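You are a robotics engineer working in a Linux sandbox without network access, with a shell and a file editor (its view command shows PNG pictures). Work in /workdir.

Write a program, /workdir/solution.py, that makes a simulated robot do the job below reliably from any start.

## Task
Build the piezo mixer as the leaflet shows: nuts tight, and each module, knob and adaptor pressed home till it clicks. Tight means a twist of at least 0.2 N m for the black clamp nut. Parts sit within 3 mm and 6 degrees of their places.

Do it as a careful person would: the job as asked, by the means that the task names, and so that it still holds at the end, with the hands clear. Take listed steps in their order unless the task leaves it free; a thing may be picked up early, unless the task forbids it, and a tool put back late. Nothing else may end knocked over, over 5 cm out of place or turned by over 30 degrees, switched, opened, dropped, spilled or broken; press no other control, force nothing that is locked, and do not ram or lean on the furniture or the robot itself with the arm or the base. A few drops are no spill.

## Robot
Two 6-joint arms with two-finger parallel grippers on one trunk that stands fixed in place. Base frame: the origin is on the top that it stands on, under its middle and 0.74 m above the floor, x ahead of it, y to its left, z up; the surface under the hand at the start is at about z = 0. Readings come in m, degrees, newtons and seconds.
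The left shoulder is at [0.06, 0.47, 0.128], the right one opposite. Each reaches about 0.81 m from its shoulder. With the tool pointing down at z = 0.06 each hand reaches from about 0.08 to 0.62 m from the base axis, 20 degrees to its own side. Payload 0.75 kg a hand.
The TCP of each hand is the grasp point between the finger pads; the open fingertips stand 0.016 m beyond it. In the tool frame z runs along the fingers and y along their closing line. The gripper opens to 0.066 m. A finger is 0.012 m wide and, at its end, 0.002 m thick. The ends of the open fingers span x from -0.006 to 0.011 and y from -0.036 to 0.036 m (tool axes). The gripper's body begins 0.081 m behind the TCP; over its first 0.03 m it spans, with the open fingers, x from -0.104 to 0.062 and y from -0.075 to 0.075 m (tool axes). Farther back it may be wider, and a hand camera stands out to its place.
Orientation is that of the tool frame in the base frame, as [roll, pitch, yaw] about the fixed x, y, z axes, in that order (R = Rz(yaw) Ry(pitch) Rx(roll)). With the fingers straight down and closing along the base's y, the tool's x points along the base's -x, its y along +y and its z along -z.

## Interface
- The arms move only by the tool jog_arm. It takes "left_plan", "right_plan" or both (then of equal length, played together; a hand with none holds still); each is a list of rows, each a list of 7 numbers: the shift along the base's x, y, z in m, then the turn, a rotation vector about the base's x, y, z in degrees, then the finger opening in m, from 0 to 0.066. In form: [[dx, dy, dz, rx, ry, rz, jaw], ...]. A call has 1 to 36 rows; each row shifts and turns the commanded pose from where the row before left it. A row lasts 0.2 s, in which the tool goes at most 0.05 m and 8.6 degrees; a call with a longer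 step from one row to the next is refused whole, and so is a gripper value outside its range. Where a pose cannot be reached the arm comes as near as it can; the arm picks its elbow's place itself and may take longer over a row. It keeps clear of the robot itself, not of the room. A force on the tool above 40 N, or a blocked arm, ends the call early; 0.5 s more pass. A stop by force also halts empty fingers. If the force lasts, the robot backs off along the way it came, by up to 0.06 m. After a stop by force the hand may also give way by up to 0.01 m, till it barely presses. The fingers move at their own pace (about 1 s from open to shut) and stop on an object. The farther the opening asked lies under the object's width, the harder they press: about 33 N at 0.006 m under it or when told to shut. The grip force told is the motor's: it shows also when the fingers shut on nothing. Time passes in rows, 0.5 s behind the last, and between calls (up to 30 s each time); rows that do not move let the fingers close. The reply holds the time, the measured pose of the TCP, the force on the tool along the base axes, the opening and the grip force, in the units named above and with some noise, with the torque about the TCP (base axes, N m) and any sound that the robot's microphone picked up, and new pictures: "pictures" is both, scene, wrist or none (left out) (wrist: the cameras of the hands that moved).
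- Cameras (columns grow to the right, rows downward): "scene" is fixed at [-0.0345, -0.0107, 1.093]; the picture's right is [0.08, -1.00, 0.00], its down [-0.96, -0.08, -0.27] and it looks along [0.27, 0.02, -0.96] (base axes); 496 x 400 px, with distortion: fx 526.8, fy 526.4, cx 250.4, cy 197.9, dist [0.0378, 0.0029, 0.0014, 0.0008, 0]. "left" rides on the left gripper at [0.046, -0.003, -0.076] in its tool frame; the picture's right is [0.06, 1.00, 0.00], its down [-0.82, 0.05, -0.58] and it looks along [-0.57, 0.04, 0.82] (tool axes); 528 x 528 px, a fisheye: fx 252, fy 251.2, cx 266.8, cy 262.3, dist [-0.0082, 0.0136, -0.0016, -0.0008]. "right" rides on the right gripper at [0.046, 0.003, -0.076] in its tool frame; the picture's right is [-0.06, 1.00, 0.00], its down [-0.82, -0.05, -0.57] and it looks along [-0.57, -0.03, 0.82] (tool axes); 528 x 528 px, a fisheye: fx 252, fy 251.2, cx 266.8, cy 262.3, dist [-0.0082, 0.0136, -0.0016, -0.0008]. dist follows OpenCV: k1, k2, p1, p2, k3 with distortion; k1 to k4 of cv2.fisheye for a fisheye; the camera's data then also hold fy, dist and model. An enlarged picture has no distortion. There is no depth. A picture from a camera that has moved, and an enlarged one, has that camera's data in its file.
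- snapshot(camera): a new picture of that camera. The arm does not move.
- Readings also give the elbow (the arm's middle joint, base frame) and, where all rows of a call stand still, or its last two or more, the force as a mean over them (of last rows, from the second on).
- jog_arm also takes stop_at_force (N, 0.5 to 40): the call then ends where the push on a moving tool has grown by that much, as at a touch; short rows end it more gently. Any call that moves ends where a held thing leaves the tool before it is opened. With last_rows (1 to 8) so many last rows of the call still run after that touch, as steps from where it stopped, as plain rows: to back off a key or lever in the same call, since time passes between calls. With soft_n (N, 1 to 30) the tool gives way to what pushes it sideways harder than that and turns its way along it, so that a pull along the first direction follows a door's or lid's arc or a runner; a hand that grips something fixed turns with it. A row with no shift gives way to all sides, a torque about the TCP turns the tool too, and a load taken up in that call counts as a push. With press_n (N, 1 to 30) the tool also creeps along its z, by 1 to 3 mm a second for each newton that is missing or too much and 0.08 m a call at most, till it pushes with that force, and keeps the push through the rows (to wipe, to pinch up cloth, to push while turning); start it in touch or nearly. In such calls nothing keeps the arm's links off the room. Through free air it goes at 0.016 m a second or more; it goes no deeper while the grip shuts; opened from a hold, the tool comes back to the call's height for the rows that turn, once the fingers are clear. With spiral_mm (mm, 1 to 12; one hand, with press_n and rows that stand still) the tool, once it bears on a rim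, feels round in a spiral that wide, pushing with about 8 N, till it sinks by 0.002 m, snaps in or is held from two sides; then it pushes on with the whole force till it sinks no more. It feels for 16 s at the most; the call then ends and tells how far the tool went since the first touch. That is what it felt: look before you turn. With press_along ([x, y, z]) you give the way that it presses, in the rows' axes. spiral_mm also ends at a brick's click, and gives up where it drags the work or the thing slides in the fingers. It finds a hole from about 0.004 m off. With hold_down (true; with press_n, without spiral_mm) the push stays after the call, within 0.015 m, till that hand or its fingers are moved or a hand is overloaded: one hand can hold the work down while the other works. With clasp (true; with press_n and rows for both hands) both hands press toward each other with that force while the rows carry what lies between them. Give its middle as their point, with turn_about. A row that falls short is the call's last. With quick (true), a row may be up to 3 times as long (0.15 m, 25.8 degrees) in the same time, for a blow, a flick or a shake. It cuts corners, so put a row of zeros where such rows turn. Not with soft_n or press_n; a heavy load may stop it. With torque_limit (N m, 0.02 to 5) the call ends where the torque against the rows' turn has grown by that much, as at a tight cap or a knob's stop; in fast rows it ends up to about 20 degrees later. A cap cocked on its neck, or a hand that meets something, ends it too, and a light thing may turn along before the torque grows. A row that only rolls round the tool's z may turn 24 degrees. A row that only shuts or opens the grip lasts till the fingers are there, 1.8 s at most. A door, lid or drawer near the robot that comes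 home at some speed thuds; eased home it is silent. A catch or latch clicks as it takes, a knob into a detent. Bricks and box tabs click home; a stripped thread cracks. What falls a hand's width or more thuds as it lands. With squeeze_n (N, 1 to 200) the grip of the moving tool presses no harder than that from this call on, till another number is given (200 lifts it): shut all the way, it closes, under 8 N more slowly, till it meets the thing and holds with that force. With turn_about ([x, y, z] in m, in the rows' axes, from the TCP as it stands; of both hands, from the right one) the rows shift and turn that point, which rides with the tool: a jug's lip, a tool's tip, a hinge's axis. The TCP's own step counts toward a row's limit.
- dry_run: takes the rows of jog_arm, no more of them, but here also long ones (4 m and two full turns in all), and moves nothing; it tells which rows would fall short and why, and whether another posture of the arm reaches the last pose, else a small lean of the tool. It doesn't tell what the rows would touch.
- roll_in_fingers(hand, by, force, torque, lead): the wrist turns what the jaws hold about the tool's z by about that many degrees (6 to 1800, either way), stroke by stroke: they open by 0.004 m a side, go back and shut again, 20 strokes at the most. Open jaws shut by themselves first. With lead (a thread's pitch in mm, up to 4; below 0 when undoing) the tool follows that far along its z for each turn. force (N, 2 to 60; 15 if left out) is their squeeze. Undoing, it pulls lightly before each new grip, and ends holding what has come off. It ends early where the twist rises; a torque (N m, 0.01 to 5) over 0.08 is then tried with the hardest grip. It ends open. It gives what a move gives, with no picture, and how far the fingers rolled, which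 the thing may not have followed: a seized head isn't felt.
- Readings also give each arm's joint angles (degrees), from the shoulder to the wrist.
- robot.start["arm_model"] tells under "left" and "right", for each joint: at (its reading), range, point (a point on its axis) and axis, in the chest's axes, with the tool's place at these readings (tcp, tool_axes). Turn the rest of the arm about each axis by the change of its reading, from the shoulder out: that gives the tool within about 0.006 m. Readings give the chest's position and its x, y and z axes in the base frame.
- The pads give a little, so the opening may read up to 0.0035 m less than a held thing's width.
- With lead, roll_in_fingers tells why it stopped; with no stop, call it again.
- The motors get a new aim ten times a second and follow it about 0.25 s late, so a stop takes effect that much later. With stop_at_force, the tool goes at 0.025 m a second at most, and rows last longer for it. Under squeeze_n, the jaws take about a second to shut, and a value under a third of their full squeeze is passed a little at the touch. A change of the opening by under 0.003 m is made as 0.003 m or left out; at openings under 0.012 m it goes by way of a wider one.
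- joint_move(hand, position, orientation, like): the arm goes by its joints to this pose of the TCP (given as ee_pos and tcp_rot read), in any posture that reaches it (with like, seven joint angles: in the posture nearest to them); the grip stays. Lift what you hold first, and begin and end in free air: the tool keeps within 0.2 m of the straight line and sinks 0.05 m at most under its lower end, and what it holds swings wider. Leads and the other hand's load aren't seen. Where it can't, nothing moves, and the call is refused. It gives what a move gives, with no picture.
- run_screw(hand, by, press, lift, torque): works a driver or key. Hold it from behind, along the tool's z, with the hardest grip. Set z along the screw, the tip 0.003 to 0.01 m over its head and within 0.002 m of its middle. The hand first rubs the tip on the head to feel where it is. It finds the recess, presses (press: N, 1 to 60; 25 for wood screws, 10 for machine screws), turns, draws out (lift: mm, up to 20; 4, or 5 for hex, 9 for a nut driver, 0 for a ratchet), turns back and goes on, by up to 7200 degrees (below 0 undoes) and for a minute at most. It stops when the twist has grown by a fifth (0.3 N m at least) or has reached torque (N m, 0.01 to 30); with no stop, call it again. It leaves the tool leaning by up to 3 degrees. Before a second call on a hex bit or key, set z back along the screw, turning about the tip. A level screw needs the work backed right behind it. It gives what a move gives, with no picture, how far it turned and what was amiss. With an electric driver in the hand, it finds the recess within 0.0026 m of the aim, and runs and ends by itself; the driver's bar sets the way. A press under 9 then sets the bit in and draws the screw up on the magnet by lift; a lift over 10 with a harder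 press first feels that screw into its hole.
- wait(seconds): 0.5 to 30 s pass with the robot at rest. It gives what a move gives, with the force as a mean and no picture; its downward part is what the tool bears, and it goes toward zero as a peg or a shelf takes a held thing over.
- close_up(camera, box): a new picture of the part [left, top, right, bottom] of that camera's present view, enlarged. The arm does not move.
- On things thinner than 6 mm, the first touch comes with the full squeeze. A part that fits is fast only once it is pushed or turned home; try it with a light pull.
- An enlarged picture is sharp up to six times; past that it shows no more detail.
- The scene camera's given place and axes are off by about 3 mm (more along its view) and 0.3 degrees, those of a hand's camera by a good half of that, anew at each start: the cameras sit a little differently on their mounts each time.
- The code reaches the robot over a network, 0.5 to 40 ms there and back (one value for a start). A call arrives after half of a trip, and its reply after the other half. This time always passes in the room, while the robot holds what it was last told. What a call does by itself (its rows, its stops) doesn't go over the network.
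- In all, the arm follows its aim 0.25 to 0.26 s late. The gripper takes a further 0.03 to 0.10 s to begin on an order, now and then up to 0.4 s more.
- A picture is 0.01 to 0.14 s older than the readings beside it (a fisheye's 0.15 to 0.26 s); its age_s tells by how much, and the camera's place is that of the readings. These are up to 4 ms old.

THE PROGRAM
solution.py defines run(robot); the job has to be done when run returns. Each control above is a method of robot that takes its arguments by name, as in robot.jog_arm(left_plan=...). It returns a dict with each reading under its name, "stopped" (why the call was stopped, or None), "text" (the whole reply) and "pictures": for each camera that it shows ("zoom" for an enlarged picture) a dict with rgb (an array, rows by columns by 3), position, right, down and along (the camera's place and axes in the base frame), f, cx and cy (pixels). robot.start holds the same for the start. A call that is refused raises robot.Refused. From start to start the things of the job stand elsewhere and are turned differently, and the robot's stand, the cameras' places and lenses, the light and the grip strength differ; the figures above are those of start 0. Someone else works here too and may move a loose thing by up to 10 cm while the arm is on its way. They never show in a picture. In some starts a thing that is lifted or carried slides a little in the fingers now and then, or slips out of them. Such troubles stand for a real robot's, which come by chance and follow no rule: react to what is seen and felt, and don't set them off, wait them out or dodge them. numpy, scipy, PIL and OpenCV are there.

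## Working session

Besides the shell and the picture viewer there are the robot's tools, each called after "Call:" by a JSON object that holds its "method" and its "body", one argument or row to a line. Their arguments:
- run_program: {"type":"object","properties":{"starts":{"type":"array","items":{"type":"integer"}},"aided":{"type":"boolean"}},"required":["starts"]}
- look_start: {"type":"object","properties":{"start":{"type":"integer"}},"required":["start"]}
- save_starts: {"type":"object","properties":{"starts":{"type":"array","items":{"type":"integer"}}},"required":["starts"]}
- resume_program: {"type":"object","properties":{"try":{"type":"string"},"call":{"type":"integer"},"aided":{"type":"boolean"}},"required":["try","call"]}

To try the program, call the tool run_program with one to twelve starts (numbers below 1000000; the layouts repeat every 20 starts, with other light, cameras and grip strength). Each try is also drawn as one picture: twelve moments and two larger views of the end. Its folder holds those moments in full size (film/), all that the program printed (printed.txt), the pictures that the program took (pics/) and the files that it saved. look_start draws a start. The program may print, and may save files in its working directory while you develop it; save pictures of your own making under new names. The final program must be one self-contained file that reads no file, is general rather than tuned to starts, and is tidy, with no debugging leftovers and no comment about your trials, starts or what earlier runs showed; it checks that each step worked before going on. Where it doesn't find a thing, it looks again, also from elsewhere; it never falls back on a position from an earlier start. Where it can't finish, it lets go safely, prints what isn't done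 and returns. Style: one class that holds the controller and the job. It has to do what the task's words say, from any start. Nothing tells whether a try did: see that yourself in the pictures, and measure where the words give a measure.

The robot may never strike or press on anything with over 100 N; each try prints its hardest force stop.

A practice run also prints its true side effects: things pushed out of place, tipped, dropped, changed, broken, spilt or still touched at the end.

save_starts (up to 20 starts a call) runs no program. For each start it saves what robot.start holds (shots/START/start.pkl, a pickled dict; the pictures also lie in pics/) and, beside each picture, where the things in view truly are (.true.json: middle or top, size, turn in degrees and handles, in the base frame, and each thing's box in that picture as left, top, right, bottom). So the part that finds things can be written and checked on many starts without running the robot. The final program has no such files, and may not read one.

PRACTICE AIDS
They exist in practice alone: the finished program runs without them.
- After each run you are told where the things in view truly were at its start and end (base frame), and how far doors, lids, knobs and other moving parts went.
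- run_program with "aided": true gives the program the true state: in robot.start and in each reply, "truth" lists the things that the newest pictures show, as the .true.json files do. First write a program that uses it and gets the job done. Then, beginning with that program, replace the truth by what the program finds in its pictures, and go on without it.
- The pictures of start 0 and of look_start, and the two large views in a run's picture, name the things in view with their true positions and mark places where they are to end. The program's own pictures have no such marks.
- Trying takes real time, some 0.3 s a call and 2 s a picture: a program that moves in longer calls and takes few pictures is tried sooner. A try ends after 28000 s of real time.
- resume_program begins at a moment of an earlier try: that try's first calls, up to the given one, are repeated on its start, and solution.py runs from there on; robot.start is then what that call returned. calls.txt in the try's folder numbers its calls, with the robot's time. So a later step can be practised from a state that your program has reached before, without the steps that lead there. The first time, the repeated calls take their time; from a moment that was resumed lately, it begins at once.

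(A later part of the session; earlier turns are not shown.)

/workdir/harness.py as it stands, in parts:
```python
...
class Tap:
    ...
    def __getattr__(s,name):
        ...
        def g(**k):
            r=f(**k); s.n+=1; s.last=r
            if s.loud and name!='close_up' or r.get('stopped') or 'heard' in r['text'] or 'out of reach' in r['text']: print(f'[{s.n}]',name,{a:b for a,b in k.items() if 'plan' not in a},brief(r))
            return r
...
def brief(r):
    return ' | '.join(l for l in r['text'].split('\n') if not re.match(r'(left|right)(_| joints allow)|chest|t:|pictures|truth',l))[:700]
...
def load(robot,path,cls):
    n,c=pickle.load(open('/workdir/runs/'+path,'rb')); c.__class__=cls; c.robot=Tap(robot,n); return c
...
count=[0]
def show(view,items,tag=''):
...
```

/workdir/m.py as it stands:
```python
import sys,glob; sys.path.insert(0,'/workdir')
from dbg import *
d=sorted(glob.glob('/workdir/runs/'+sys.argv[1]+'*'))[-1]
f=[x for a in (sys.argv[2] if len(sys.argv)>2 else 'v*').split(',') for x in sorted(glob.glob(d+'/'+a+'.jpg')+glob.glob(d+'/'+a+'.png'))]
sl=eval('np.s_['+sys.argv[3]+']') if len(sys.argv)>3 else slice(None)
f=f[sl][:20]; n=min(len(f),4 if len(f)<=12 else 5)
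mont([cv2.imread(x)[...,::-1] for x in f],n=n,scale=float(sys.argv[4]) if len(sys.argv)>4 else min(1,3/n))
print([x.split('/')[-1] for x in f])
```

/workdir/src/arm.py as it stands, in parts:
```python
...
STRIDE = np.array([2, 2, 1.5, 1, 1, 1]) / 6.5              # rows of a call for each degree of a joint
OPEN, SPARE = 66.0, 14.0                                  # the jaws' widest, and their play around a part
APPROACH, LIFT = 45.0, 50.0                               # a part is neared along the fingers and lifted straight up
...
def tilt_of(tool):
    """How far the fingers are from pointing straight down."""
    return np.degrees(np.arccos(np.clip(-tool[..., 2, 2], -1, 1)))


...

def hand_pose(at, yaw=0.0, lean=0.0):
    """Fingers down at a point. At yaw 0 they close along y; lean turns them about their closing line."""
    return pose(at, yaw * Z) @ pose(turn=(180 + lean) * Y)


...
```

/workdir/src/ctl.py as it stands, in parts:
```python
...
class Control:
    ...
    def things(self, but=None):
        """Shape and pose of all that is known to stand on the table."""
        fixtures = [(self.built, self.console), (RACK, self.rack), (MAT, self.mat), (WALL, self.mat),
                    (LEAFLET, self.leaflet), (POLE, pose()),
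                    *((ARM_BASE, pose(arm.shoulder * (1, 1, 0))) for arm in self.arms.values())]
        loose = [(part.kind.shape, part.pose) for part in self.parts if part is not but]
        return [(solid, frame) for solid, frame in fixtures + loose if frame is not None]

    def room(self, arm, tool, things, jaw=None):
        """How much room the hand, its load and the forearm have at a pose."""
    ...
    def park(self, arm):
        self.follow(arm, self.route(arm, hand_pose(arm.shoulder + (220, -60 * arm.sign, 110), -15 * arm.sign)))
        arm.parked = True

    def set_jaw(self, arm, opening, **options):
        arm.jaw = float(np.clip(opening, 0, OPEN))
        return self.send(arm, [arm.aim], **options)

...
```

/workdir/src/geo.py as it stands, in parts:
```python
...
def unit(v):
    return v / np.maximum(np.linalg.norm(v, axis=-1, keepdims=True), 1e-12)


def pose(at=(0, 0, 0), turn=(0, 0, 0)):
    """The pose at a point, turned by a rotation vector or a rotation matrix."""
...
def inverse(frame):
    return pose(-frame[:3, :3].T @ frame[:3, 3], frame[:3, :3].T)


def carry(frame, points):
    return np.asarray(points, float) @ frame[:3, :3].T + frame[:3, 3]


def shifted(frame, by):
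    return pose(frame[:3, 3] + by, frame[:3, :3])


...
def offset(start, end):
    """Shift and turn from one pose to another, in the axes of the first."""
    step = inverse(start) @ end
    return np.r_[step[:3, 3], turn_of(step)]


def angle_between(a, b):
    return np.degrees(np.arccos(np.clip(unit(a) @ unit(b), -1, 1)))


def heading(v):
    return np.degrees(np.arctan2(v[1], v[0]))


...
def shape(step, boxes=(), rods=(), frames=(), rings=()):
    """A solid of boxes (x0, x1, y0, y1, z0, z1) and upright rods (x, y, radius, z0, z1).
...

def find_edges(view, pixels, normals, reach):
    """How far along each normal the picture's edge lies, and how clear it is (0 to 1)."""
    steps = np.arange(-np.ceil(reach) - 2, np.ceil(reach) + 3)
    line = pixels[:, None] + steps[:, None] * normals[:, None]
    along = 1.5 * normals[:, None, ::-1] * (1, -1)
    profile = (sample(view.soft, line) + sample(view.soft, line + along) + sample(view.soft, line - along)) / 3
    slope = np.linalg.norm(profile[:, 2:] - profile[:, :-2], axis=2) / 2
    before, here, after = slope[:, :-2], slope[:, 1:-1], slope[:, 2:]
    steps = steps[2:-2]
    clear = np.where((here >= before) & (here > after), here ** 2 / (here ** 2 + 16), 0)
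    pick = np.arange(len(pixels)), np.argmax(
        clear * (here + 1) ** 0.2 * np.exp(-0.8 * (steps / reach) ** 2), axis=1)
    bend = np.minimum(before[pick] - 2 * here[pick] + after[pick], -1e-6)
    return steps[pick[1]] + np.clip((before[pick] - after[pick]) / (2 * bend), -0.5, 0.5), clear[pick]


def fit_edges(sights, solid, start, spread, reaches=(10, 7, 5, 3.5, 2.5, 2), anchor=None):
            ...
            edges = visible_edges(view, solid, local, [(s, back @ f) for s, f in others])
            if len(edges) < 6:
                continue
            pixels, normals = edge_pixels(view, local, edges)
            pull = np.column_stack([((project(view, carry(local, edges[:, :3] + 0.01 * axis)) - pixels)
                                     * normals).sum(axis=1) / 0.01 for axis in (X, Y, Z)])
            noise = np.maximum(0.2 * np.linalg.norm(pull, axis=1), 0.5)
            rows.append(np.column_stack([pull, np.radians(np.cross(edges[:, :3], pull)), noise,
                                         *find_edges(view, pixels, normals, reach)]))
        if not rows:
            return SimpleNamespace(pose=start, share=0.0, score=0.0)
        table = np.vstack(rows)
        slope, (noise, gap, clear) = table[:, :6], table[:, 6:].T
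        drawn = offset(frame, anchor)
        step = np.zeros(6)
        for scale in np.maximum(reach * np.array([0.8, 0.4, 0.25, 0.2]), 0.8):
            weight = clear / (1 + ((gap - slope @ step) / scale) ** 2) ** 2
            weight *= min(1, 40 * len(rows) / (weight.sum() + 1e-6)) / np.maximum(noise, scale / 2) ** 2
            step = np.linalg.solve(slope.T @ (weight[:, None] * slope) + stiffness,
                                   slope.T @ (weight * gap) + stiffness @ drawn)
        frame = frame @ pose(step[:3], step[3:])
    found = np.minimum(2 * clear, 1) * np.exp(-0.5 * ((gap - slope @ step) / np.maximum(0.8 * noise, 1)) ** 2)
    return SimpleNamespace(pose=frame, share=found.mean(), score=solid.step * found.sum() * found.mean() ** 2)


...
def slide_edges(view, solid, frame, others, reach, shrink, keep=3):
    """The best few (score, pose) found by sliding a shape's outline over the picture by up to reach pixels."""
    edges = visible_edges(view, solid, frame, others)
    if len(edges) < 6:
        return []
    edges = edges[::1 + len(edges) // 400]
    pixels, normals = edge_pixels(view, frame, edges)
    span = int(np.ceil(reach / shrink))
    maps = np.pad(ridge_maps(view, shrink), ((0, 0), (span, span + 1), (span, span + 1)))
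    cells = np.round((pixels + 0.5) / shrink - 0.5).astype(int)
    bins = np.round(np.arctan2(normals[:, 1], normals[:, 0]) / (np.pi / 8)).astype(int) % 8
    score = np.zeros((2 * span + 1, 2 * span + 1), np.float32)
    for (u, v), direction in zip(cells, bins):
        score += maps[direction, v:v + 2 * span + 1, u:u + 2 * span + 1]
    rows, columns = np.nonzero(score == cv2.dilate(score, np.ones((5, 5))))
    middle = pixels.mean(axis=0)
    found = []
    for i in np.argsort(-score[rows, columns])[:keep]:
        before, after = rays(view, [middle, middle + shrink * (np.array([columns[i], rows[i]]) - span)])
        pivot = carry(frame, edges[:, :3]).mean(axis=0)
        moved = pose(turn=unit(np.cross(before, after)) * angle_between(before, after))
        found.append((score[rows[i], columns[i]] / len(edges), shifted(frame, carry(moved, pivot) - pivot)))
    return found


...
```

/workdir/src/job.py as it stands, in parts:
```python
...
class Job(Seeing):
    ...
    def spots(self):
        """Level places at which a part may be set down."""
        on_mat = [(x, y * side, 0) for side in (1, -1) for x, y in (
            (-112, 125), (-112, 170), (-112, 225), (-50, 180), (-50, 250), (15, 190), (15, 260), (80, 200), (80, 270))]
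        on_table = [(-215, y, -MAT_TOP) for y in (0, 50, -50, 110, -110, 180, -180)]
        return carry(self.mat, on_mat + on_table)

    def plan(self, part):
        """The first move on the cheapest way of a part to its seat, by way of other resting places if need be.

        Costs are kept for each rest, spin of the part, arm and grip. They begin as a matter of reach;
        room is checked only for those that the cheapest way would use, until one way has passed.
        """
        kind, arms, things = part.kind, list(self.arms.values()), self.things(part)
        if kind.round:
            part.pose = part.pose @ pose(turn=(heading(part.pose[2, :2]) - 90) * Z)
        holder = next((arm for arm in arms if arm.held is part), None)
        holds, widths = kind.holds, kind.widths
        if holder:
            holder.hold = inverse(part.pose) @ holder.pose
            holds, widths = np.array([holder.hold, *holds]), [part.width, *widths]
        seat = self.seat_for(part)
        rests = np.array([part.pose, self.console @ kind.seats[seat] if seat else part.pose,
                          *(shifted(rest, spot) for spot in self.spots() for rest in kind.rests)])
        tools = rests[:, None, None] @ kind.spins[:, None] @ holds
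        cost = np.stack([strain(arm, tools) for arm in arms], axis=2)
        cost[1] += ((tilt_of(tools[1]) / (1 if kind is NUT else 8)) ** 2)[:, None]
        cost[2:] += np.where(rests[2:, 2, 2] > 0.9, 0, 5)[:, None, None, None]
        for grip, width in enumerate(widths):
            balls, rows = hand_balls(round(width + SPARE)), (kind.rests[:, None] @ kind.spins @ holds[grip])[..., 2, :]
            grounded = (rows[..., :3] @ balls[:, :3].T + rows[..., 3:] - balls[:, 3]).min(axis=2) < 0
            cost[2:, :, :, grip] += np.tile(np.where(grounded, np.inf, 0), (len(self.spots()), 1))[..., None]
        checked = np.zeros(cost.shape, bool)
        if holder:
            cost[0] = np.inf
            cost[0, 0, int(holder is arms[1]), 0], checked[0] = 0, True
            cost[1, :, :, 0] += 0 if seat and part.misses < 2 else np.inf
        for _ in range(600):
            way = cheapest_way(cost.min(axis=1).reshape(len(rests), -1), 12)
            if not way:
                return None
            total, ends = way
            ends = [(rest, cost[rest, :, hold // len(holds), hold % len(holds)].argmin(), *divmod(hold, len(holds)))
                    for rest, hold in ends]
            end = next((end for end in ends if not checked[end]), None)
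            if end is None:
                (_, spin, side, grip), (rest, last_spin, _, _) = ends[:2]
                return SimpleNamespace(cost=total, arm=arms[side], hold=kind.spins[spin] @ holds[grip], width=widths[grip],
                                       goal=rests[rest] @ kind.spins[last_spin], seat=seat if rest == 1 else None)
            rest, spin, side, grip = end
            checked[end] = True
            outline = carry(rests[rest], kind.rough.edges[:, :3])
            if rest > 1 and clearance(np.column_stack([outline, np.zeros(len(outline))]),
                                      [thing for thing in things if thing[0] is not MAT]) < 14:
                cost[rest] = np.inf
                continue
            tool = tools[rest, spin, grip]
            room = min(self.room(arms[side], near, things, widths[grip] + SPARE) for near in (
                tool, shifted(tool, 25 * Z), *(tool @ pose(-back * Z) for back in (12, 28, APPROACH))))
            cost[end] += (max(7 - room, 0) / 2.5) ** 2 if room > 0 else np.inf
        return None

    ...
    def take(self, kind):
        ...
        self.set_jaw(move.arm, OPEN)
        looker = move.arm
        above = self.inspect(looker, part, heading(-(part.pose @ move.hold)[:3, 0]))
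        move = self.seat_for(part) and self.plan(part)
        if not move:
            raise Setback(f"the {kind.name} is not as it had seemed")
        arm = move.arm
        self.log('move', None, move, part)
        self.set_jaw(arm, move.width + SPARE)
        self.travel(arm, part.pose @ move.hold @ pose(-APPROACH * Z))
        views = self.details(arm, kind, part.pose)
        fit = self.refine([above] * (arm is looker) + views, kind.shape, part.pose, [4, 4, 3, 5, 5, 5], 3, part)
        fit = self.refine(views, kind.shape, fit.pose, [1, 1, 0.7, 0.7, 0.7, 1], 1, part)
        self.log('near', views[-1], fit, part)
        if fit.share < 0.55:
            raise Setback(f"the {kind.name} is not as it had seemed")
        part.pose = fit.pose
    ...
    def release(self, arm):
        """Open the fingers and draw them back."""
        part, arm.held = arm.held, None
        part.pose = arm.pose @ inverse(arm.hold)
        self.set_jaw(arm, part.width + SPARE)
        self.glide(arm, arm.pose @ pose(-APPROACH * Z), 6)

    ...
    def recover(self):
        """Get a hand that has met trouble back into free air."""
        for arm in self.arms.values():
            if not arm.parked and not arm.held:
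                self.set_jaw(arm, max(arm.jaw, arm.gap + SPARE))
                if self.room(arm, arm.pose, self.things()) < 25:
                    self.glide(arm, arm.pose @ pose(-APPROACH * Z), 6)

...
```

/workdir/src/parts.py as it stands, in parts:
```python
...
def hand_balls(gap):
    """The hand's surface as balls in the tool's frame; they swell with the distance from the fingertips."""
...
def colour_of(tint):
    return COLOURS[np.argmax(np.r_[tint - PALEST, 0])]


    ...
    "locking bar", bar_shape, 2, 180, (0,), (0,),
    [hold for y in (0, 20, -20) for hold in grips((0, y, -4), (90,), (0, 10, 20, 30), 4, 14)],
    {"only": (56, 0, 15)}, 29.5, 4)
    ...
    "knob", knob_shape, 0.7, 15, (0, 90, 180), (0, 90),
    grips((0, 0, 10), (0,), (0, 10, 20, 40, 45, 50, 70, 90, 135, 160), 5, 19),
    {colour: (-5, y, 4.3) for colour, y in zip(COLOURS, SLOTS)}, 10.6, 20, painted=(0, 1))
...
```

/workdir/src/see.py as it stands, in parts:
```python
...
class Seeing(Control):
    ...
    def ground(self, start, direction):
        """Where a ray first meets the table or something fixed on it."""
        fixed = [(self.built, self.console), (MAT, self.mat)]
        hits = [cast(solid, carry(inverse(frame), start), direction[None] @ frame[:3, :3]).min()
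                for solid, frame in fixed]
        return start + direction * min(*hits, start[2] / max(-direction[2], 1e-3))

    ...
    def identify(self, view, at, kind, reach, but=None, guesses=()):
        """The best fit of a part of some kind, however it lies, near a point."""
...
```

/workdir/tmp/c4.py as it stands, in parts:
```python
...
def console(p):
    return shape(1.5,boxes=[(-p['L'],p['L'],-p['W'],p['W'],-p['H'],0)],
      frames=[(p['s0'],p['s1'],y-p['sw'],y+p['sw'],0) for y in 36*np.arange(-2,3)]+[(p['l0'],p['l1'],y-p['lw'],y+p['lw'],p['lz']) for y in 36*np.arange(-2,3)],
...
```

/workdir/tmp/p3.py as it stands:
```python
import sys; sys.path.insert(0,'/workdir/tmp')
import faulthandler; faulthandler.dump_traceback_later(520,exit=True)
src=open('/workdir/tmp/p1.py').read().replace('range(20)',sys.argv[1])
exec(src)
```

```bash
cd /workdir; python - <<'E'
a=open('src/job.py').read()
i=a.index("        for grip, width in enumerate(widths):"); j=a.index("        if holder:\n            cost[0] = np.inf")
a=a[:i]+'''        cramp = np.zeros(cost.shape)
        for grip, width in enumerate(widths):
            balls, rows = hand_balls(round(width + SPARES[0])), (kind.rests[:, None] @ kind.spins @ holds[grip])[..., 2, :]
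            over_ground = (rows[..., :3] @ balls[:, :3].T + rows[..., 3:] - balls[:, 3]).min(axis=2)
            cramp[2:, :, :, grip] = np.tile(cramp_of(over_ground), (len(self.spots()), 1))[..., None]
        cost += cramp
        checked = np.zeros(cost.shape, bool)
'''+a[j:]
i=a.index("            tool = tools[rest, spin, grip]"); j=a.index("        return None\n\n    # ------------------------------------------------------------ handling")
a=a[:i]+'''            room, _ = self.opening(arms[side], tools[rest, spin, grip], widths[grip], things)
            cost[end] += max(cramp_of(room) - cramp[end] - 0.2, 0)
'''+a[j:]
a=a.replace('''    def plan(self, part):''','''    def opening(self, arm, tool, width, things):
        """The room that the fingers have on their way to and from a grip, and the opening that leaves them most."""
        best = -np.inf, OPEN
        nears = tool, shifted(tool, 25 * Z), *(tool @ pose(-back * Z) for back in (12, 28, APPROACH))
        for spare in SPARES:
            if best[0] < spare / 2:
                best = max(best, (min(spare / 2, *(self.room(arm, near, things, width + spare) for near in nears)), width + spare))
        return best

    def plan(self, part):''')
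a=a.replace("self.set_jaw(arm, move.width + SPARE)","self.set_jaw(arm, self.opening(arm, part.pose @ move.hold, move.width, self.things(part))[1])")
a=a.replace("self.set_jaw(arm, part.width + SPARE)","self.set_jaw(arm, self.opening(arm, arm.pose, part.width, self.things(part))[1])")
a=a.replace("arm.gap + SPARE))","arm.gap + SPARES[1]))")
open('src/job.py','w').write(a)
a=open('src/arm.py').read()
a=a.replace("OPEN, SPARE = 66.0, 14.0                                  #","OPEN, SPARES = 66.0, (14, 10, 7)                          #")
a=a.replace('''def hand_pose(''','''def cramp_of(room):
    """How awkward it is to work with so little room."""
    return np.where(room > 0, (np.maximum(7 - room, 0) / 2.5) ** 2, np.inf)


def hand_pose(''')
open('src/arm.py','w').write(a)
a=open('src/parts.py').read()
a=a.replace("for y in (0, 20, -20) for hold","for y in (0, 18, -18) for hold").replace("90, 135, 160), 5, 19)","90, 135, 160), 4.5, 19)")
open('src/parts.py','w').write(a)
E
(FLIP=1 python tmp/p3.py '[0,6,8,13,14,15,18]' > tmp/o1.txt 2>&1 &) ; python tmp/p3.py '[0,3,7,8,13,14,15,18]'; sleep 10; echo; cat tmp/o1.txt
```

```text
0 yMr15 rMl27_l0 bMr33_r0 gMl6~l45_r0 wMl5~l45_r0 lBl10 bNr0 wKr0 yKl0 gKr0 bKl0 rKl40_l0 gAl0 gAl0 gAr0 gAl0 30
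3 yMr10 gMl15 wMl0_r0 bMr39_r0 rMl45_l0 lBr10 bNr0 wKr0 gKr0 rKl0 yKl0 bKl20 gAr0 gAl0 gAl0 gAr0 22
7 bMr0 yMr15 wMl0_r0 rMl33_l0 gMl39_l10 lBl20(27) bNr41 rKl0 wKr0 yKl0 gKr10 bKl10 gAr0 gAl0 gAl0 gAl0 23
8 bMr27_r0 rMl45_l0 gMl33_r0 yMr6~r45_l0 wMl6~r33_r0 lBr0 bNr19 wKr0 gKr0 yKl0 bKl10 rKl40_l0 gAr0 gAl0 gAl0 gAr0 25
13 wMl0_r0 bMr24_r0 gMl45_r0 rMl53_l0 yMr6~r33_r0 lBr0 bNr0 wKr0 rKl0 yKl0 bKl10 gKr40_r0 gAr0 gAl0 gAl0 gAr0 25
14 bMr0 gMl0 yMr15 wMl15 rMl12_l0 lBl10 bNr0 wKr0 yKl0 gKr0 bKl0 rKl40_l0 gAl0 gAl0 gAr0 gAl0 23
15 yMr10 gMl33_l0 bMr39_l0 rMl33_l0 wMl6~r33_r0 lBl0 bNr0 rKl0 gKr0 yKl0 bKl0 wKr0~r50_r0 gAr0 gAl0 gAr0 gAl0 27
18 bMr0 wMl0_r0 gMl45_r0 yMr31_r0 rMl11~l45_l0 lBr0 bNr0 wKr0 gKr0 yKl0 bKl10 rKl40_l0 gAr0 gAl0 gAl0 gAr0 23

0 yMr15 bMr39_r0 gMl39_l0 rMl39_l0 wMl50_r0 lBl10 bNr0 wKr0 yKl0 gKr0 bKl0 rKl40_l0 gAl0 gAl0 gAr0 gAl0 27
6 wMl0_r0 rMl39_l0 yMr33_l0 gMl45_l10 bMr7~l33_r0 lBl20(27) bNr18 rKl0 wKr0 yKl0 gKr10 bKl10 gAr0 gAl0 gAl0 gAl0 24
8 bMr21_r0 wMl39_r0 gMl45_r0 rMl39_l0 yMr6~r33_r0 lBr0 bNr19 wKr0 gKr0 yKl0 bKl10 rKl40_l0 gAr0 gAl0 gAl0 gAr0 27
13 bMr42 wMl0_r0 gMl45_r0 rMl53_l0 yMr12~r45_l0 lBr0 bNr0 wKr0 rKl0 yKl0 bKl10 gKr40_r0 gAr0 gAl0 gAl0 gAr0 21
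14 bMr0 gMl0 yMr15 wMl15 rMl42 lBl10 bNr0 wKr0 yKl0 gKr0 bKl0 rKl40_l0 gAl0 gAl0 gAr0 gAl0 21
15 yMr10 bMr39_l0 rMl45_l0 wMl45_r0 gMl33_r0 lBl0 bNr0 rKl0 gKr0 yKl0 bKl0 wKr0~r50_r0 gAr0 gAl0 gAr0 gAl0 27
18 bMr0 wMl0_r0 yMr31_r0 gMl45_r0 rMl29~r33_l0 lBr0 bNr0 wKr0 gKr0 yKl0 bKl10 rKl40_l0 gAr0 gAl0 gAl0 gAr0 27
```

```bash
cd /workdir; python - <<'E'
a=open('src/job.py').read()
a+='''
    def run(self):
        try:
            self.survey()
            for kind in STEPS:
                self.step(kind)
        except Setback as setback:
            print(f"Giving up: {setback}.")
        for arm in self.arms.values():
            self.park(arm)
'''
open('src/job.py','w').write(a)
E
cat > t_run.py <<'E'
import sys; sys.path.insert(0,'/workdir')
from harness import *
import job, parts, glob, os, time, traceback
from job import *
NAMES={n:v for n,v in vars(parts).items() if isinstance(v,SimpleNamespace)}
for n,k in list(NAMES.items()):
    if hasattr(k,'rough'): NAMES[n+'.shape']=k.shape; NAMES[n+'.rough']=k.rough
IDS={id(v):n for n,v in NAMES.items()}
class Pk(pickle.Pickler):
    def persistent_id(s,o): return IDS.get(id(o)) if isinstance(o,SimpleNamespace) else None
class Un(pickle.Unpickler):
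    def persistent_load(s,n): return NAMES[n]
def nm(p): return f"{colour_of(p.tint) if p.kind.painted else ''} {p.kind.name}".strip()
def ps(F): return f"{np.round(F[:3,3],1)} tilt {angle_between(F[:3,2],Z):.0f} yaw {heading(F[:3,0]):.0f}"
class Stop(Exception): pass
class D(Job):
    stop_after=None; keep=[]
    def ck(s):
        r=s.robot; s.robot=None
        for a in s.arms.values(): a.lens.soft=None; a.lens.rgb=None; a.lens.ridges={}
        with open(f"ck_{r.n}_{r.last['t']:.1f}.pkl",'wb') as f: Pk(f).dump((r.n,s.__dict__))
        s.robot=r; print(f'== checkpoint {r.n} t={r.last["t"]:.0f} cpu={time.process_time():.0f}')
    def step(s,kind):
        if s.unfilled[kind.name]: super().step(kind)
        if kind.name==s.stop_after: raise Stop()
    def take(s,kind):
        if s.robot.last: s.ck()
        return super().take(kind)
    def deliver(s,arm):
        if s.robot.last: s.ck()
        return super().deliver(arm)
    def survey(s):
        if s.console is None:
            super().survey()
            print('console',ps(s.console))
            for p in s.parts: print('  ',nm(p),ps(p.pose),round(p.score),p.tint)
    def log(s,tag,view,x,*r):
        n=s.robot.n; p=r[0] if r and hasattr(r[0],'kind') else None; t=f'[{n}] {tag}'
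        if view is not None:
            solid=p.kind.shape if p else {'cal':s.built,'leaflet':LEAFLET}.get(tag)
            if tag=='console': solid=r[0]
            if tag=='middle': solid=BAR.shape if x.pose[0,3]>s.console[0,3] else RACK
            if tag=='peak': solid=[k for f,k in r[0] if f is x][0].shape
            count[0]=n
            if tag not in('found',): show(view,[(solid,x.pose,view.others)] if x.share else [],f'{tag} {n} {x.share:.2f}')
            if tag in KEEP:
                v=SimpleNamespace(**{**vars(view),'soft':None,'ridges':{}})
                with open(f'view_{n:04d}_{tag}.pkl','wb') as f: Pk(f).dump(dict(view=v,fit=x,part=p,console=s.console,built=s.built,parts=s.parts,mat=s.mat,extra=r[1:] if p else ()))
            if tag=='cal': return
            if tag=='peak': print(t,' '.join(f'{k.name[:4]} {f.share:.2f}/{f.score:.0f}' for f,k in r[0]),ps(x.pose) if x.share else ''); return
            if tag=='console': print(t,f'{x.share:.2f}',offset(s.console,x.pose@pose(-(r[0].boxes[0].mean(axis=1)*(-1,-1,0)+(0,0,-r[0].boxes[0][2,1]))))); return
            print(t,nm(p) if p else '',f'{x.share:.2f}/{x.score:.0f}',ps(x.pose) if x.share else '','d',offset(p.pose,x.pose) if p and x.share and tag!='found' else '',*[f'{e.share:.2f}/{e.score:.0f}' if hasattr(e,'share') else e for e in r[1:]])
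        elif tag=='move': print(t,nm(p),x.arm.side,f'w{x.width} tilt {tilt_of(p.pose@x.hold):.0f}->{tilt_of(x.goal@x.hold):.0f} cost {x.cost:.0f}',x.seat or ps(x.goal))
        elif tag=='press': print(t,r[1],'F',r[0].force,'in console',np.round(carry(inverse(s.console),(r[0].pose@inverse(r[0].hold))[:3,3]),1),brief(x)[:300])
        else: print(t,x,*[f'F {e.force} gap {e.gap:.1f}' if hasattr(e,'gap') else e for e in r])
KEEP=('inspect','near','held','seated','peak')
def run(robot,cls=D):
    t=robot.start['t']
    if t>0.5:
        f=sorted(glob.glob(f'/workdir/runs/*/ck_*_{t:.1f}.pkl'))[-1]; n,d=Un(open(f,'rb')).load(); print('loaded',f)
        c=cls.__new__(cls); c.__dict__.update(d); c.robot=Tap(robot,n)
    else: c=cls(Tap(robot))
    try: c.run()
    except Stop: pass
    except Exception: traceback.print_exc(file=sys.stdout)
    print('end calls',c.robot.n,'cpu',round(time.process_time()))
E
cat > solution.py <<'E'
import sys; sys.path.insert(0,'/workdir')
from t_run import *
D.stop_after='module'
E
python -c "import solution"
```

```text
(no output)
```

Call:
{"method": "run_program", "body": {
  "starts": [4],
  "aided": true
}}

```text
start 4: the program crashed; ended at 261 s after 106 calls; force stops 0; side effects: none; picture: runs/022_start4/film.png
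truly, at the start (base frame, m): locking bar middle [0.448, -0.04, 0.021], turned -90.0 degrees; red module middle [0.427, 0.324, 0.016], turned 80.0 degrees; yellow module middle [0.37, -0.205, 0.032], turned -94.0 degrees; green module middle [0.37, 0.195, 0.032], turned -88.0 degrees; blue module middle [0.371, -0.27, 0.032], turned -90.0 degrees; white module middle [0.37, 0.13, 0.032], turned -86.0 degrees; red gain knob middle [0.255, 0.356, 0.009], turned 178.0 degrees; yellow gain knob middle [0.31, 0.324, 0.009], turned -54.0 degrees; green gain knob middle [0.192, -0.232, 0.018], turned -42.0 degrees; blue gain knob middle [0.221, 0.262, 0.018], turned 10.0 degrees; white master knob middle [0.335, -0.313, 0.018], turned 120.0 degrees; gold jack adaptor middle [0.199, 0.026, 0.041], turned -88.0 degrees; gold jack adaptor middle [0.199, -0.018, 0.041], turned -89.0 degrees; gold jack adaptor middle [0.199, -0.062, 0.041], turned -91.0 degrees; gold jack adaptor middle [0.199, -0.106, 0.041], turned -91.0 degrees; black clamp nut middle [0.427, -0.344, 0.016], turned 58.0 degrees
truly, at the end (base frame, m): locking bar middle [0.448, -0.04, 0.021], turned -90.0 degrees; red module middle [0.427, 0.324, 0.016], turned 80.0 degrees; yellow module middle [0.37, -0.205, 0.032], turned -94.0 degrees; green module middle [0.37, 0.195, 0.032], turned -88.0 degrees; blue module middle [0.371, -0.27, 0.032], turned -90.0 degrees; white module middle [0.37, 0.13, 0.032], turned -86.0 degrees; red gain knob middle [0.255, 0.356, 0.009], turned 178.0 degrees; yellow gain knob middle [0.31, 0.324, 0.009], turned -54.0 degrees; green gain knob middle [0.192, -0.232, 0.018], turned -42.0 degrees; blue gain knob middle [0.221, 0.262, 0.018], turned 10.0 degrees; white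 master knob middle [0.335, -0.313, 0.018], turned 120.0 degrees; gold jack adaptor middle [0.199, 0.026, 0.041], turned -88.0 degrees; gold jack adaptor middle [0.199, -0.018, 0.041], turned -89.0 degrees; gold jack adaptor middle [0.199, -0.062, 0.041], turned -91.0 degrees; gold jack adaptor middle [0.199, -0.106, 0.041], turned -91.0 degrees; black clamp nut middle [0.427, -0.344, 0.016], turned 58.0 degrees
.   0.   0.37 0.  ]
   clamp nut [ 281.7 -341.1   14.5] tilt 8 yaw -0 89 [0. 0. 0. 0.]
   white knob [ 513.1 -259.7    9.9] tilt 88 yaw -178 58 [0. 0. 0. 0.]
   clamp nut [ 471.  -251.3   10.4] tilt 40 yaw 96 45 [0. 0. 0. 0.]
   white module [ 593.  -258.1   16.4] tilt 88 yaw 2 169 [0.   0.04 0.   0.  ]
   clamp nut [ 471.2 -199.2    6.9] tilt 40 yaw 83 54 [0. 0. 0. 0.]
   red module [427.2 317.9  17.4] tilt 78 yaw 170 291 [0.87 0.   0.   0.  ]
   green module [372.4 191.1  32.6] tilt 2 yaw 3 204 [0.  0.  0.8 0. ]
   blue knob [221.6 257.8   8.5] tilt 1 yaw -0 130 [0.   0.   0.   0.56]
   red knob [255.7 353.    0.9] tilt 1 yaw -0 145 [0.7 0.  0.  0. ]
   yellow knob [310.8 322.6   0.1] tilt 5 yaw -0 166 [0.   0.64 0.   0.  ]
   white module [372.1 126.8  35.2] tilt 0 yaw 5 312 [0.   0.   0.   0.02]
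   white module [364.9 293.9  20.1] tilt 87 yaw 180 184 [0.   0.11 0.   0.29]
   white knob [170.6 226.4  13.8] tilt 99 yaw -90 108 [0.  0.  0.  0.3]
   white knob [169.9 272.6  16.3] tilt 99 yaw -90 90 [0.  0.  0.  0.3]
   white knob [169.  203.7  22.7] tilt 99 yaw -88 57 [0.   0.   0.   0.29]
   white knob [170.2 286.8  12. ] tilt 99 yaw -89 48 [0.   0.   0.   0.31]
Traceback (most recent call last):
  File "/workdir/t_run.py", line 63, in run
    try: c.run()
         ~~~~~^^
  File "/workdir/src/job.py", line 247, in run
    self.step(kind)
    ~~~~~~~~~^^^^^^
  File "/workdir/t_run.py", line 24, in step
    if s.unfilled[kind.name]: super().step(kind)
                              ~~~~~~~~~~~~^^^^^^
  File "/workdir/src/job.py", line 237, in step
    self.deliver(next((arm for arm in self.arms.values() if arm.held), None) or self.take(kind))
                                                                                ~~~~~~~~~^^^^^^
  File "/workdir/t_run.py", line 27, in take
    if s.robot.last: s.ck()
                     ~~~~^^
  File "/workdir/t_run.py", line 21, in ck
    with open(f"ck_{r.n}_{r.last['t']:.1f}.pkl",'wb') as f: Pk(f).dump((r.n,s.__dict__))
                          ~~~~~~^^^^^
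KeyError: 't'
Traceback (most recent call last):
  File "/workdir/t_run.py", line 66, in run
    print('end calls',c.robot.n,'cpu',round(time.process_time()))
                      ^^^^^^^^^
AttributeError: 'NoneType' object has no attribute 'n'
```

```bash
cd /workdir; sed -i "s/s.last=r$/s.last=r if 't' in r else s.last/" harness.py; cat runs/022_start4/printed.txt | head -60; tail -5 runs/022_start4/calls.txt; python m.py 022 'v*peak' :20 0.6
```

```text
[43] leaflet  0.84/282 [502.5 -42.7   0.7] tilt 24 yaw -4 d 
[45] middle  0.90/589 [451.3 -42.4  26.4] tilt 1 yaw 0 d 
[45] found locking bar 0.90/589 [451.3 -42.4  26.4] tilt 1 yaw 0 d 
[47] middle  0.98/356 [202.7 -42.2  39. ] tilt 0 yaw 0 d 
[47] found adaptor 0.00/0  d 
[47] found adaptor 0.00/0  d 
[47] found adaptor 0.00/0  d 
[47] found adaptor 0.00/0  d 
[50] peak modu 0.65/131 knob 0.65/67 clam 0.44/13 [ 373.9 -272.9   24.5] tilt 5 yaw 1
[50] found white module 0.65/131 [ 373.9 -272.9   24.5] tilt 5 yaw 1 d 
[51] peak modu 0.62/193 knob 0.47/27 clam 0.88/107 [ 431.6 -379.    27.9] tilt 77 yaw -178
[51] found white module 0.62/193 [ 431.6 -379.    27.9] tilt 77 yaw -178 d 
[52] peak modu 0.58/122 knob 0.65/62 clam 0.42/12 [ 404.  -214.2   17.9] tilt 99 yaw -8
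[52] found white knob 0.65/62 [ 404.  -214.2   17.9] tilt 99 yaw -8 d 
[53] peak modu 0.54/91 knob 0.57/44 clam 0.44/12 [ 393.7 -208.7   27.4] tilt 6 yaw 177
[54] peak modu 0.67/158 knob 0.68/66 clam 0.44/14 [ 371.4 -205.7   23.3] tilt 11 yaw -1
[54] found white module 0.67/158 [ 371.4 -205.7   23.3] tilt 11 yaw -1 d 
[55] peak modu 0.62/154 knob 0.54/36 clam 0.45/11 [ 455.1 -122.7   27.9] tilt 87 yaw 90
[58] peak modu 0.65/236 knob 0.50/31 clam 0.88/101 [ 284.4 -377.1   27.9] tilt 72 yaw -177
[58] found white module 0.65/236 [ 284.4 -377.1   27.9] tilt 72 yaw -177 d 
[59] peak modu 0.51/115 knob 0.50/32 clam 0.30/4 [ 345.6 -435.4   16.1] tilt 81 yaw 91
[60] peak modu 0.42/32 knob 0.73/66 clam 0.38/8 [ 337.6 -316.7   24.6] tilt 178 yaw 0
[60] found white knob 0.73/66 [ 337.6 -316.7   24.6] tilt 178 yaw 0 d 
[61] peak modu 0.52/101 knob 0.42/9 clam 0.78/59 [ 431.5 -348.6    3.8] tilt 2 yaw 0
[61] found clamp nut 0.78/59 [ 431.5 -348.6    3.8] tilt 2 yaw 0 d 
[62] peak modu 0.42/45 knob 0.87/172 clam 0.50/20 [ 194.1 -236.7    7. ] tilt 0 yaw 0
[62] found green knob 0.87/172 [ 194.1 -236.7    7. ] tilt 0 yaw 0 d 
[63] peak modu 0.47/40 knob 0.51/30 clam 0.88/89 [ 281.7 -341.1   14.5] tilt 8 yaw -0
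[63] found clamp nut 0.88/89 [ 281.7 -341.1   14.5] tilt 8 yaw -0 d 
[64] peak modu 0.53/100 knob 0.85/58 clam 0.44/17 [ 513.1 -259.7    9.9] tilt 88 yaw -178
[64] found white knob 0.85/58 [ 513.1 -259.7    9.9] tilt 88 yaw -178 d 
[65] peak modu 0.37/38 knob 0.29/5 clam 0.26/3 [ 575.5 -260.6   13.6] tilt 81 yaw -178
[66] peak modu 0.76/88 knob 0.46/18 clam 0.51/12 [461.5  19.3  26.6] tilt 69 yaw 94
[69] peak modu 0.59/155 knob 0.52/32 clam 0.65/45 [ 471.  -251.3   10.4] tilt 40 yaw 96
[69] found clamp nut 0.65/45 [ 471.  -251.3   10.4] tilt 40 yaw 96 d 
[70] peak modu 0.30/19 knob 0.45/20 clam 0.29/4 [ 134.9 -390.3   24. ] tilt 80 yaw 139
[71] peak modu 0.62/169 knob 0.63/63 clam 0.37/8 [ 593.  -258.1   16.4] tilt 88 yaw 2
[71] found white module 0.62/169 [ 593.  -258.1   16.4] tilt 88 yaw 2 d 
[72] peak modu 0.52/103 knob 0.40/12 clam 0.66/54 [ 471.2 -199.2    6.9] tilt 40 yaw 83
[72] found clamp nut 0.66/54 [ 471.2 -199.2    6.9] tilt 40 yaw 83 d 
[73] peak modu 0.36/25 knob 0.49/7 clam 0.54/23 [ 563.2 -255.1   18.2] tilt 89 yaw 2
[77] peak modu 0.46/74 knob 0.65/69 clam 0.53/23 [457.2 315.6  11. ] tilt 88 yaw 1
[77] found red knob 0.65/69 [457.2 315.6  11. ] tilt 88 yaw 1 d 
[78] peak modu 0.47/74 knob 0.72/97 clam 0.50/20 [396.6 335.3   7.8] tilt 91 yaw -10
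[78] found red knob 0.72/97 [396.6 335.3   7.8] tilt 91 yaw -10 d 
[79] peak modu 0.79/291 knob 0.68/78 clam 0.53/24 [427.2 317.9  17.4] tilt 78 yaw 170
[79] found red module 0.79/291 [427.2 317.9  17.4] tilt 78 yaw 170 d 
[80] peak modu 0.43/53 knob 0.66/66 clam 0.46/16 [403.5 194.8  11.6] tilt 105 yaw -177
[80] found green knob 0.66/66 [403.5 194.8  11.6] tilt 105 yaw -177 d 
[81] peak modu 0.56/152 knob 0.56/37 clam 0.47/15 [511.9 583.1  11. ] tilt 74 yaw 88
[82] peak modu 0.38/38 knob 0.51/32 clam 0.42/12 [510.6 563.1  15.9] tilt 74 yaw 90
[83] peak modu 0.62/143 knob 0.64/68 clam 0.50/21 [394.1 197.8  43.5] tilt 12 yaw -180
[83] found green module 0.62/143 [394.1 197.8  43.5] tilt 12 yaw -180 d 
[84] peak modu 0.45/67 knob 0.53/34 clam 0.53/24 [396.7 129.3  36.4] tilt 5 yaw 7
[85] peak modu 0.40/43 knob 0.50/33 clam 0.41/11 [401.4 135.7  24.1] tilt 9 yaw 4
[86] peak modu 0.34/25 knob 0.46/19 clam 0.34/5 [545.4 158.4  21.4] tilt 8 yaw 10
[89] peak modu 0.45/68 knob 0.54/41 clam 0.44/14 [368.3 126.4  35. ] tilt 2 yaw -175
[90] peak modu 0.83/204 knob 0.64/69 clam 0.50/17 [372.4 191.1  32.6] tilt 2 yaw 3
[90] found green module 0.83/204 [372.4 191.1  32.6] tilt 2 yaw 3 d 
[91] peak modu 0.56/138 knob 0.80/130 clam 0.61/34 [221.6 257.8   8.5] tilt 1 yaw -0
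102 258.5 s close_up
103 259.2 s close_up
104 259.8 s close_up
105 260.5 s close_up
106 261.4 s close_up
['v050_peak.jpg', 'v051_peak.jpg', 'v052_peak.jpg', 'v053_peak.jpg', 'v054_peak.jpg', 'v055_peak.jpg', 'v058_peak.jpg', 'v059_peak.jpg', 'v060_peak.jpg', 'v061_peak.jpg', 'v062_peak.jpg', 'v063_peak.jpg', 'v064_peak.jpg', 'v065_peak.jpg', 'v066_peak.jpg', 'v069_peak.jpg', 'v070_peak.jpg', 'v071_peak.jpg', 'v072_peak.jpg', 'v073_peak.jpg']
```

View /workdir/tmp/m.png

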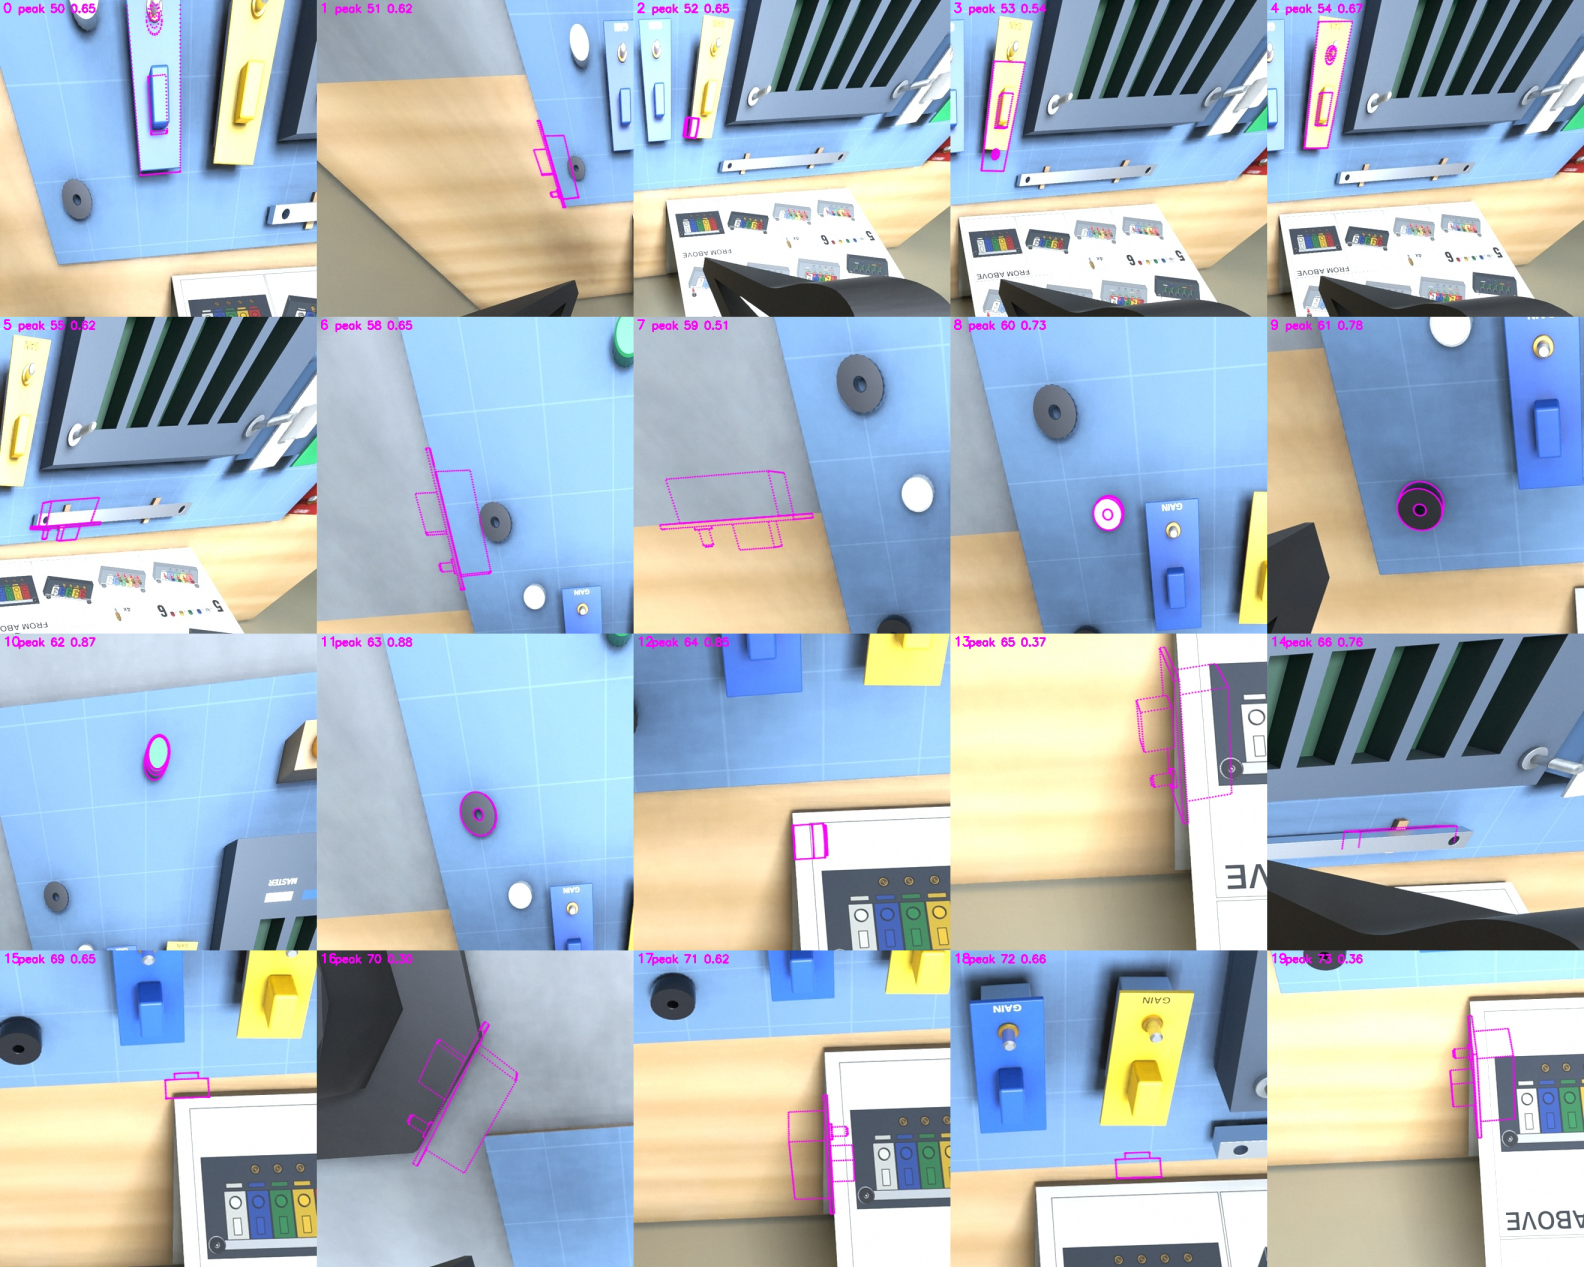

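```bash
cd /workdir; ls -l --time-style=full-iso runs/021_*/log.pkl runs/021_*/calls.txt | awk '{print $7,$9}'; python - <<'E'
a=open('src/geo.py').read()
a=a.replace('''def find_edges(view''','''def solitude(view, frame, edges, cell):
    """Weights under which edge samples that fall on one another in the picture count only once."""
    cells = np.floor(unit(carry(frame, edges[:, :3]))[:, :2] * np.linalg.norm(carry(frame, edges[0, :3])) / cell) @ (1, 1e4)
    _, which, count = np.unique(cells, return_inverse=True, return_counts=True)
    return 1 / count[which]


def find_edges(view''')
a=a.replace('''                                         *find_edges(view, pixels, normals, reach)]))''','''                                         *find_edges(view, pixels, normals, reach),
                                         solitude(view, local, edges, max(solid.step, 1.5)), normals]))''')
a=a.replace("slope, (noise, gap, clear) = table[:, :6], table[:, 6:].T","slope, (noise, gap, clear, alone), normals = table[:, :6], table[:, 6:10].T, table[:, 10:]")
a=a.replace("weight = clear / (1 + ((gap","weight = alone * clear / (1 + ((gap")
a=a.replace('''    return SimpleNamespace(pose=frame, share=found.mean(), score=solid.step * found.sum() * found.mean() ** 2)''','''    facing = alone * (normals @ unit(np.array([(1, 0), (1, 1), (0, 1), (-1, 1)], float)).T).T ** 4
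    weakest = ((facing @ found + 1) / (facing.sum(axis=1) + 2)).min()
    mean = alone @ found / alone.sum()
    share = (mean + weakest) / 2
    return SimpleNamespace(pose=frame, share=share, score=max(solid.step, 1.5) * alone.sum() * share ** 3, mean=mean, weakest=weakest)''')
a=a.replace('''    for (u, v), direction in zip(cells, bins):
        score += maps[direction, v:v + 2 * span + 1, u:u + 2 * span + 1]
''','''    weights = solitude(view, frame, edges, max(solid.step, 3))
    weights = weights / np.sqrt(np.bincount(bins // 2, weights)[bins // 2] + 3)
    for (u, v), direction, weight in zip(cells, bins, (weights / weights.sum()).astype(np.float32)):
        score += weight * maps[direction, v:v + 2 * span + 1, u:u + 2 * span + 1]
''').replace("score[rows[i], columns[i]] / len(edges)","score[rows[i], columns[i]]")
open('src/geo.py','w').write(a)
E
cat > tmp/i3.py <<'E'
import sys; sys.path.insert(0,'/workdir')
from t_run import *
from dbg import draw,mont
class Rb: pass
def ctx(d,s=4):
    r=Rb(); r.start=pickle.load(open(f'/workdir/shots/{s}/start.pkl','rb')); c=Job(r); c.console=d['console']; c.mat=d['mat']; c.built=d['built']; return c
def ld(f):
    d=Un(open(f,'rb')).load(); v=d['view']; v.soft=cv2.GaussianBlur(v.rgb.astype(np.float32),(0,0),.9); return d,v
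if __name__=='__main__':
  ims=[]
  for f in sorted(glob.glob('/workdir/runs/022*/view_*peak.pkl')):
    d,v=ld(f); c=ctx(d); at=c.ground(v.pose[:3,3],v.pose[:3,2]); t0=time.time()
    fits=[(c.identify(v,at,k,5+.75*k.shape.radius),k) for k in (MODULE,KNOB,NUT)]
    x,k=max(fits,key=lambda i:i[0].score*(i[0].share>.5)); 
    print(f[-13:-9],f'off {angle_between(v.pose[:3,2],-Z):.0f}',' '.join(f'{k.name[:4]} {f.mean:.2f},{f.weakest:.2f}/{f.score:3.0f}' for f,k in fits if f.share),k.name,ps(x.pose),round(time.time()-t0,1))
E
python tmp/i3.py
```

```text
00:00:00.000000000 runs/021_start21/calls.txt
23:33:58.507820319 runs/021_start21/log.pkl
00:00:00.000000000 runs/021_start25/calls.txt
23:34:08.447820738 runs/021_start25/log.pkl
00:00:00.000000000 runs/021_start26/calls.txt
23:33:43.243819675 runs/021_start26/log.pkl
00:00:00.000000000 runs/021_start27/calls.txt
23:33:43.356378221 runs/021_start27/log.pkl
00:00:00.000000000 runs/021_start28/calls.txt
23:34:07.276725510 runs/021_start28/log.pkl
00:00:00.000000000 runs/021_start30/calls.txt
23:33:55.220182067 runs/021_start30/log.pklTraceback (most recent call last):
  File "/workdir/tmp/i3.py", line 15, in <module>
    print(f[-13:-9],f'off {angle_between(v.pose[:3,2],-Z):.0f}',' '.join(f'{k.name[:4]} {f.mean:.2f},{f.weakest:.2f}/{f.score:3.0f}' for f,k in fits if f.share),k.name,ps(x.pose),round(time.time()-t0,1))
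                                                                                                                                                                        ~~^^^^^^^^
  File "/workdir/t_run.py", line 14, in ps
    def ps(F): return f"{np.round(F[:3,3],1)} tilt {angle_between(F[:3,2],Z):.0f} yaw {heading(F[:3,0]):.0f}"
                                  ~^^^^^^
TypeError: 'NoneType' object is not subscriptable
```

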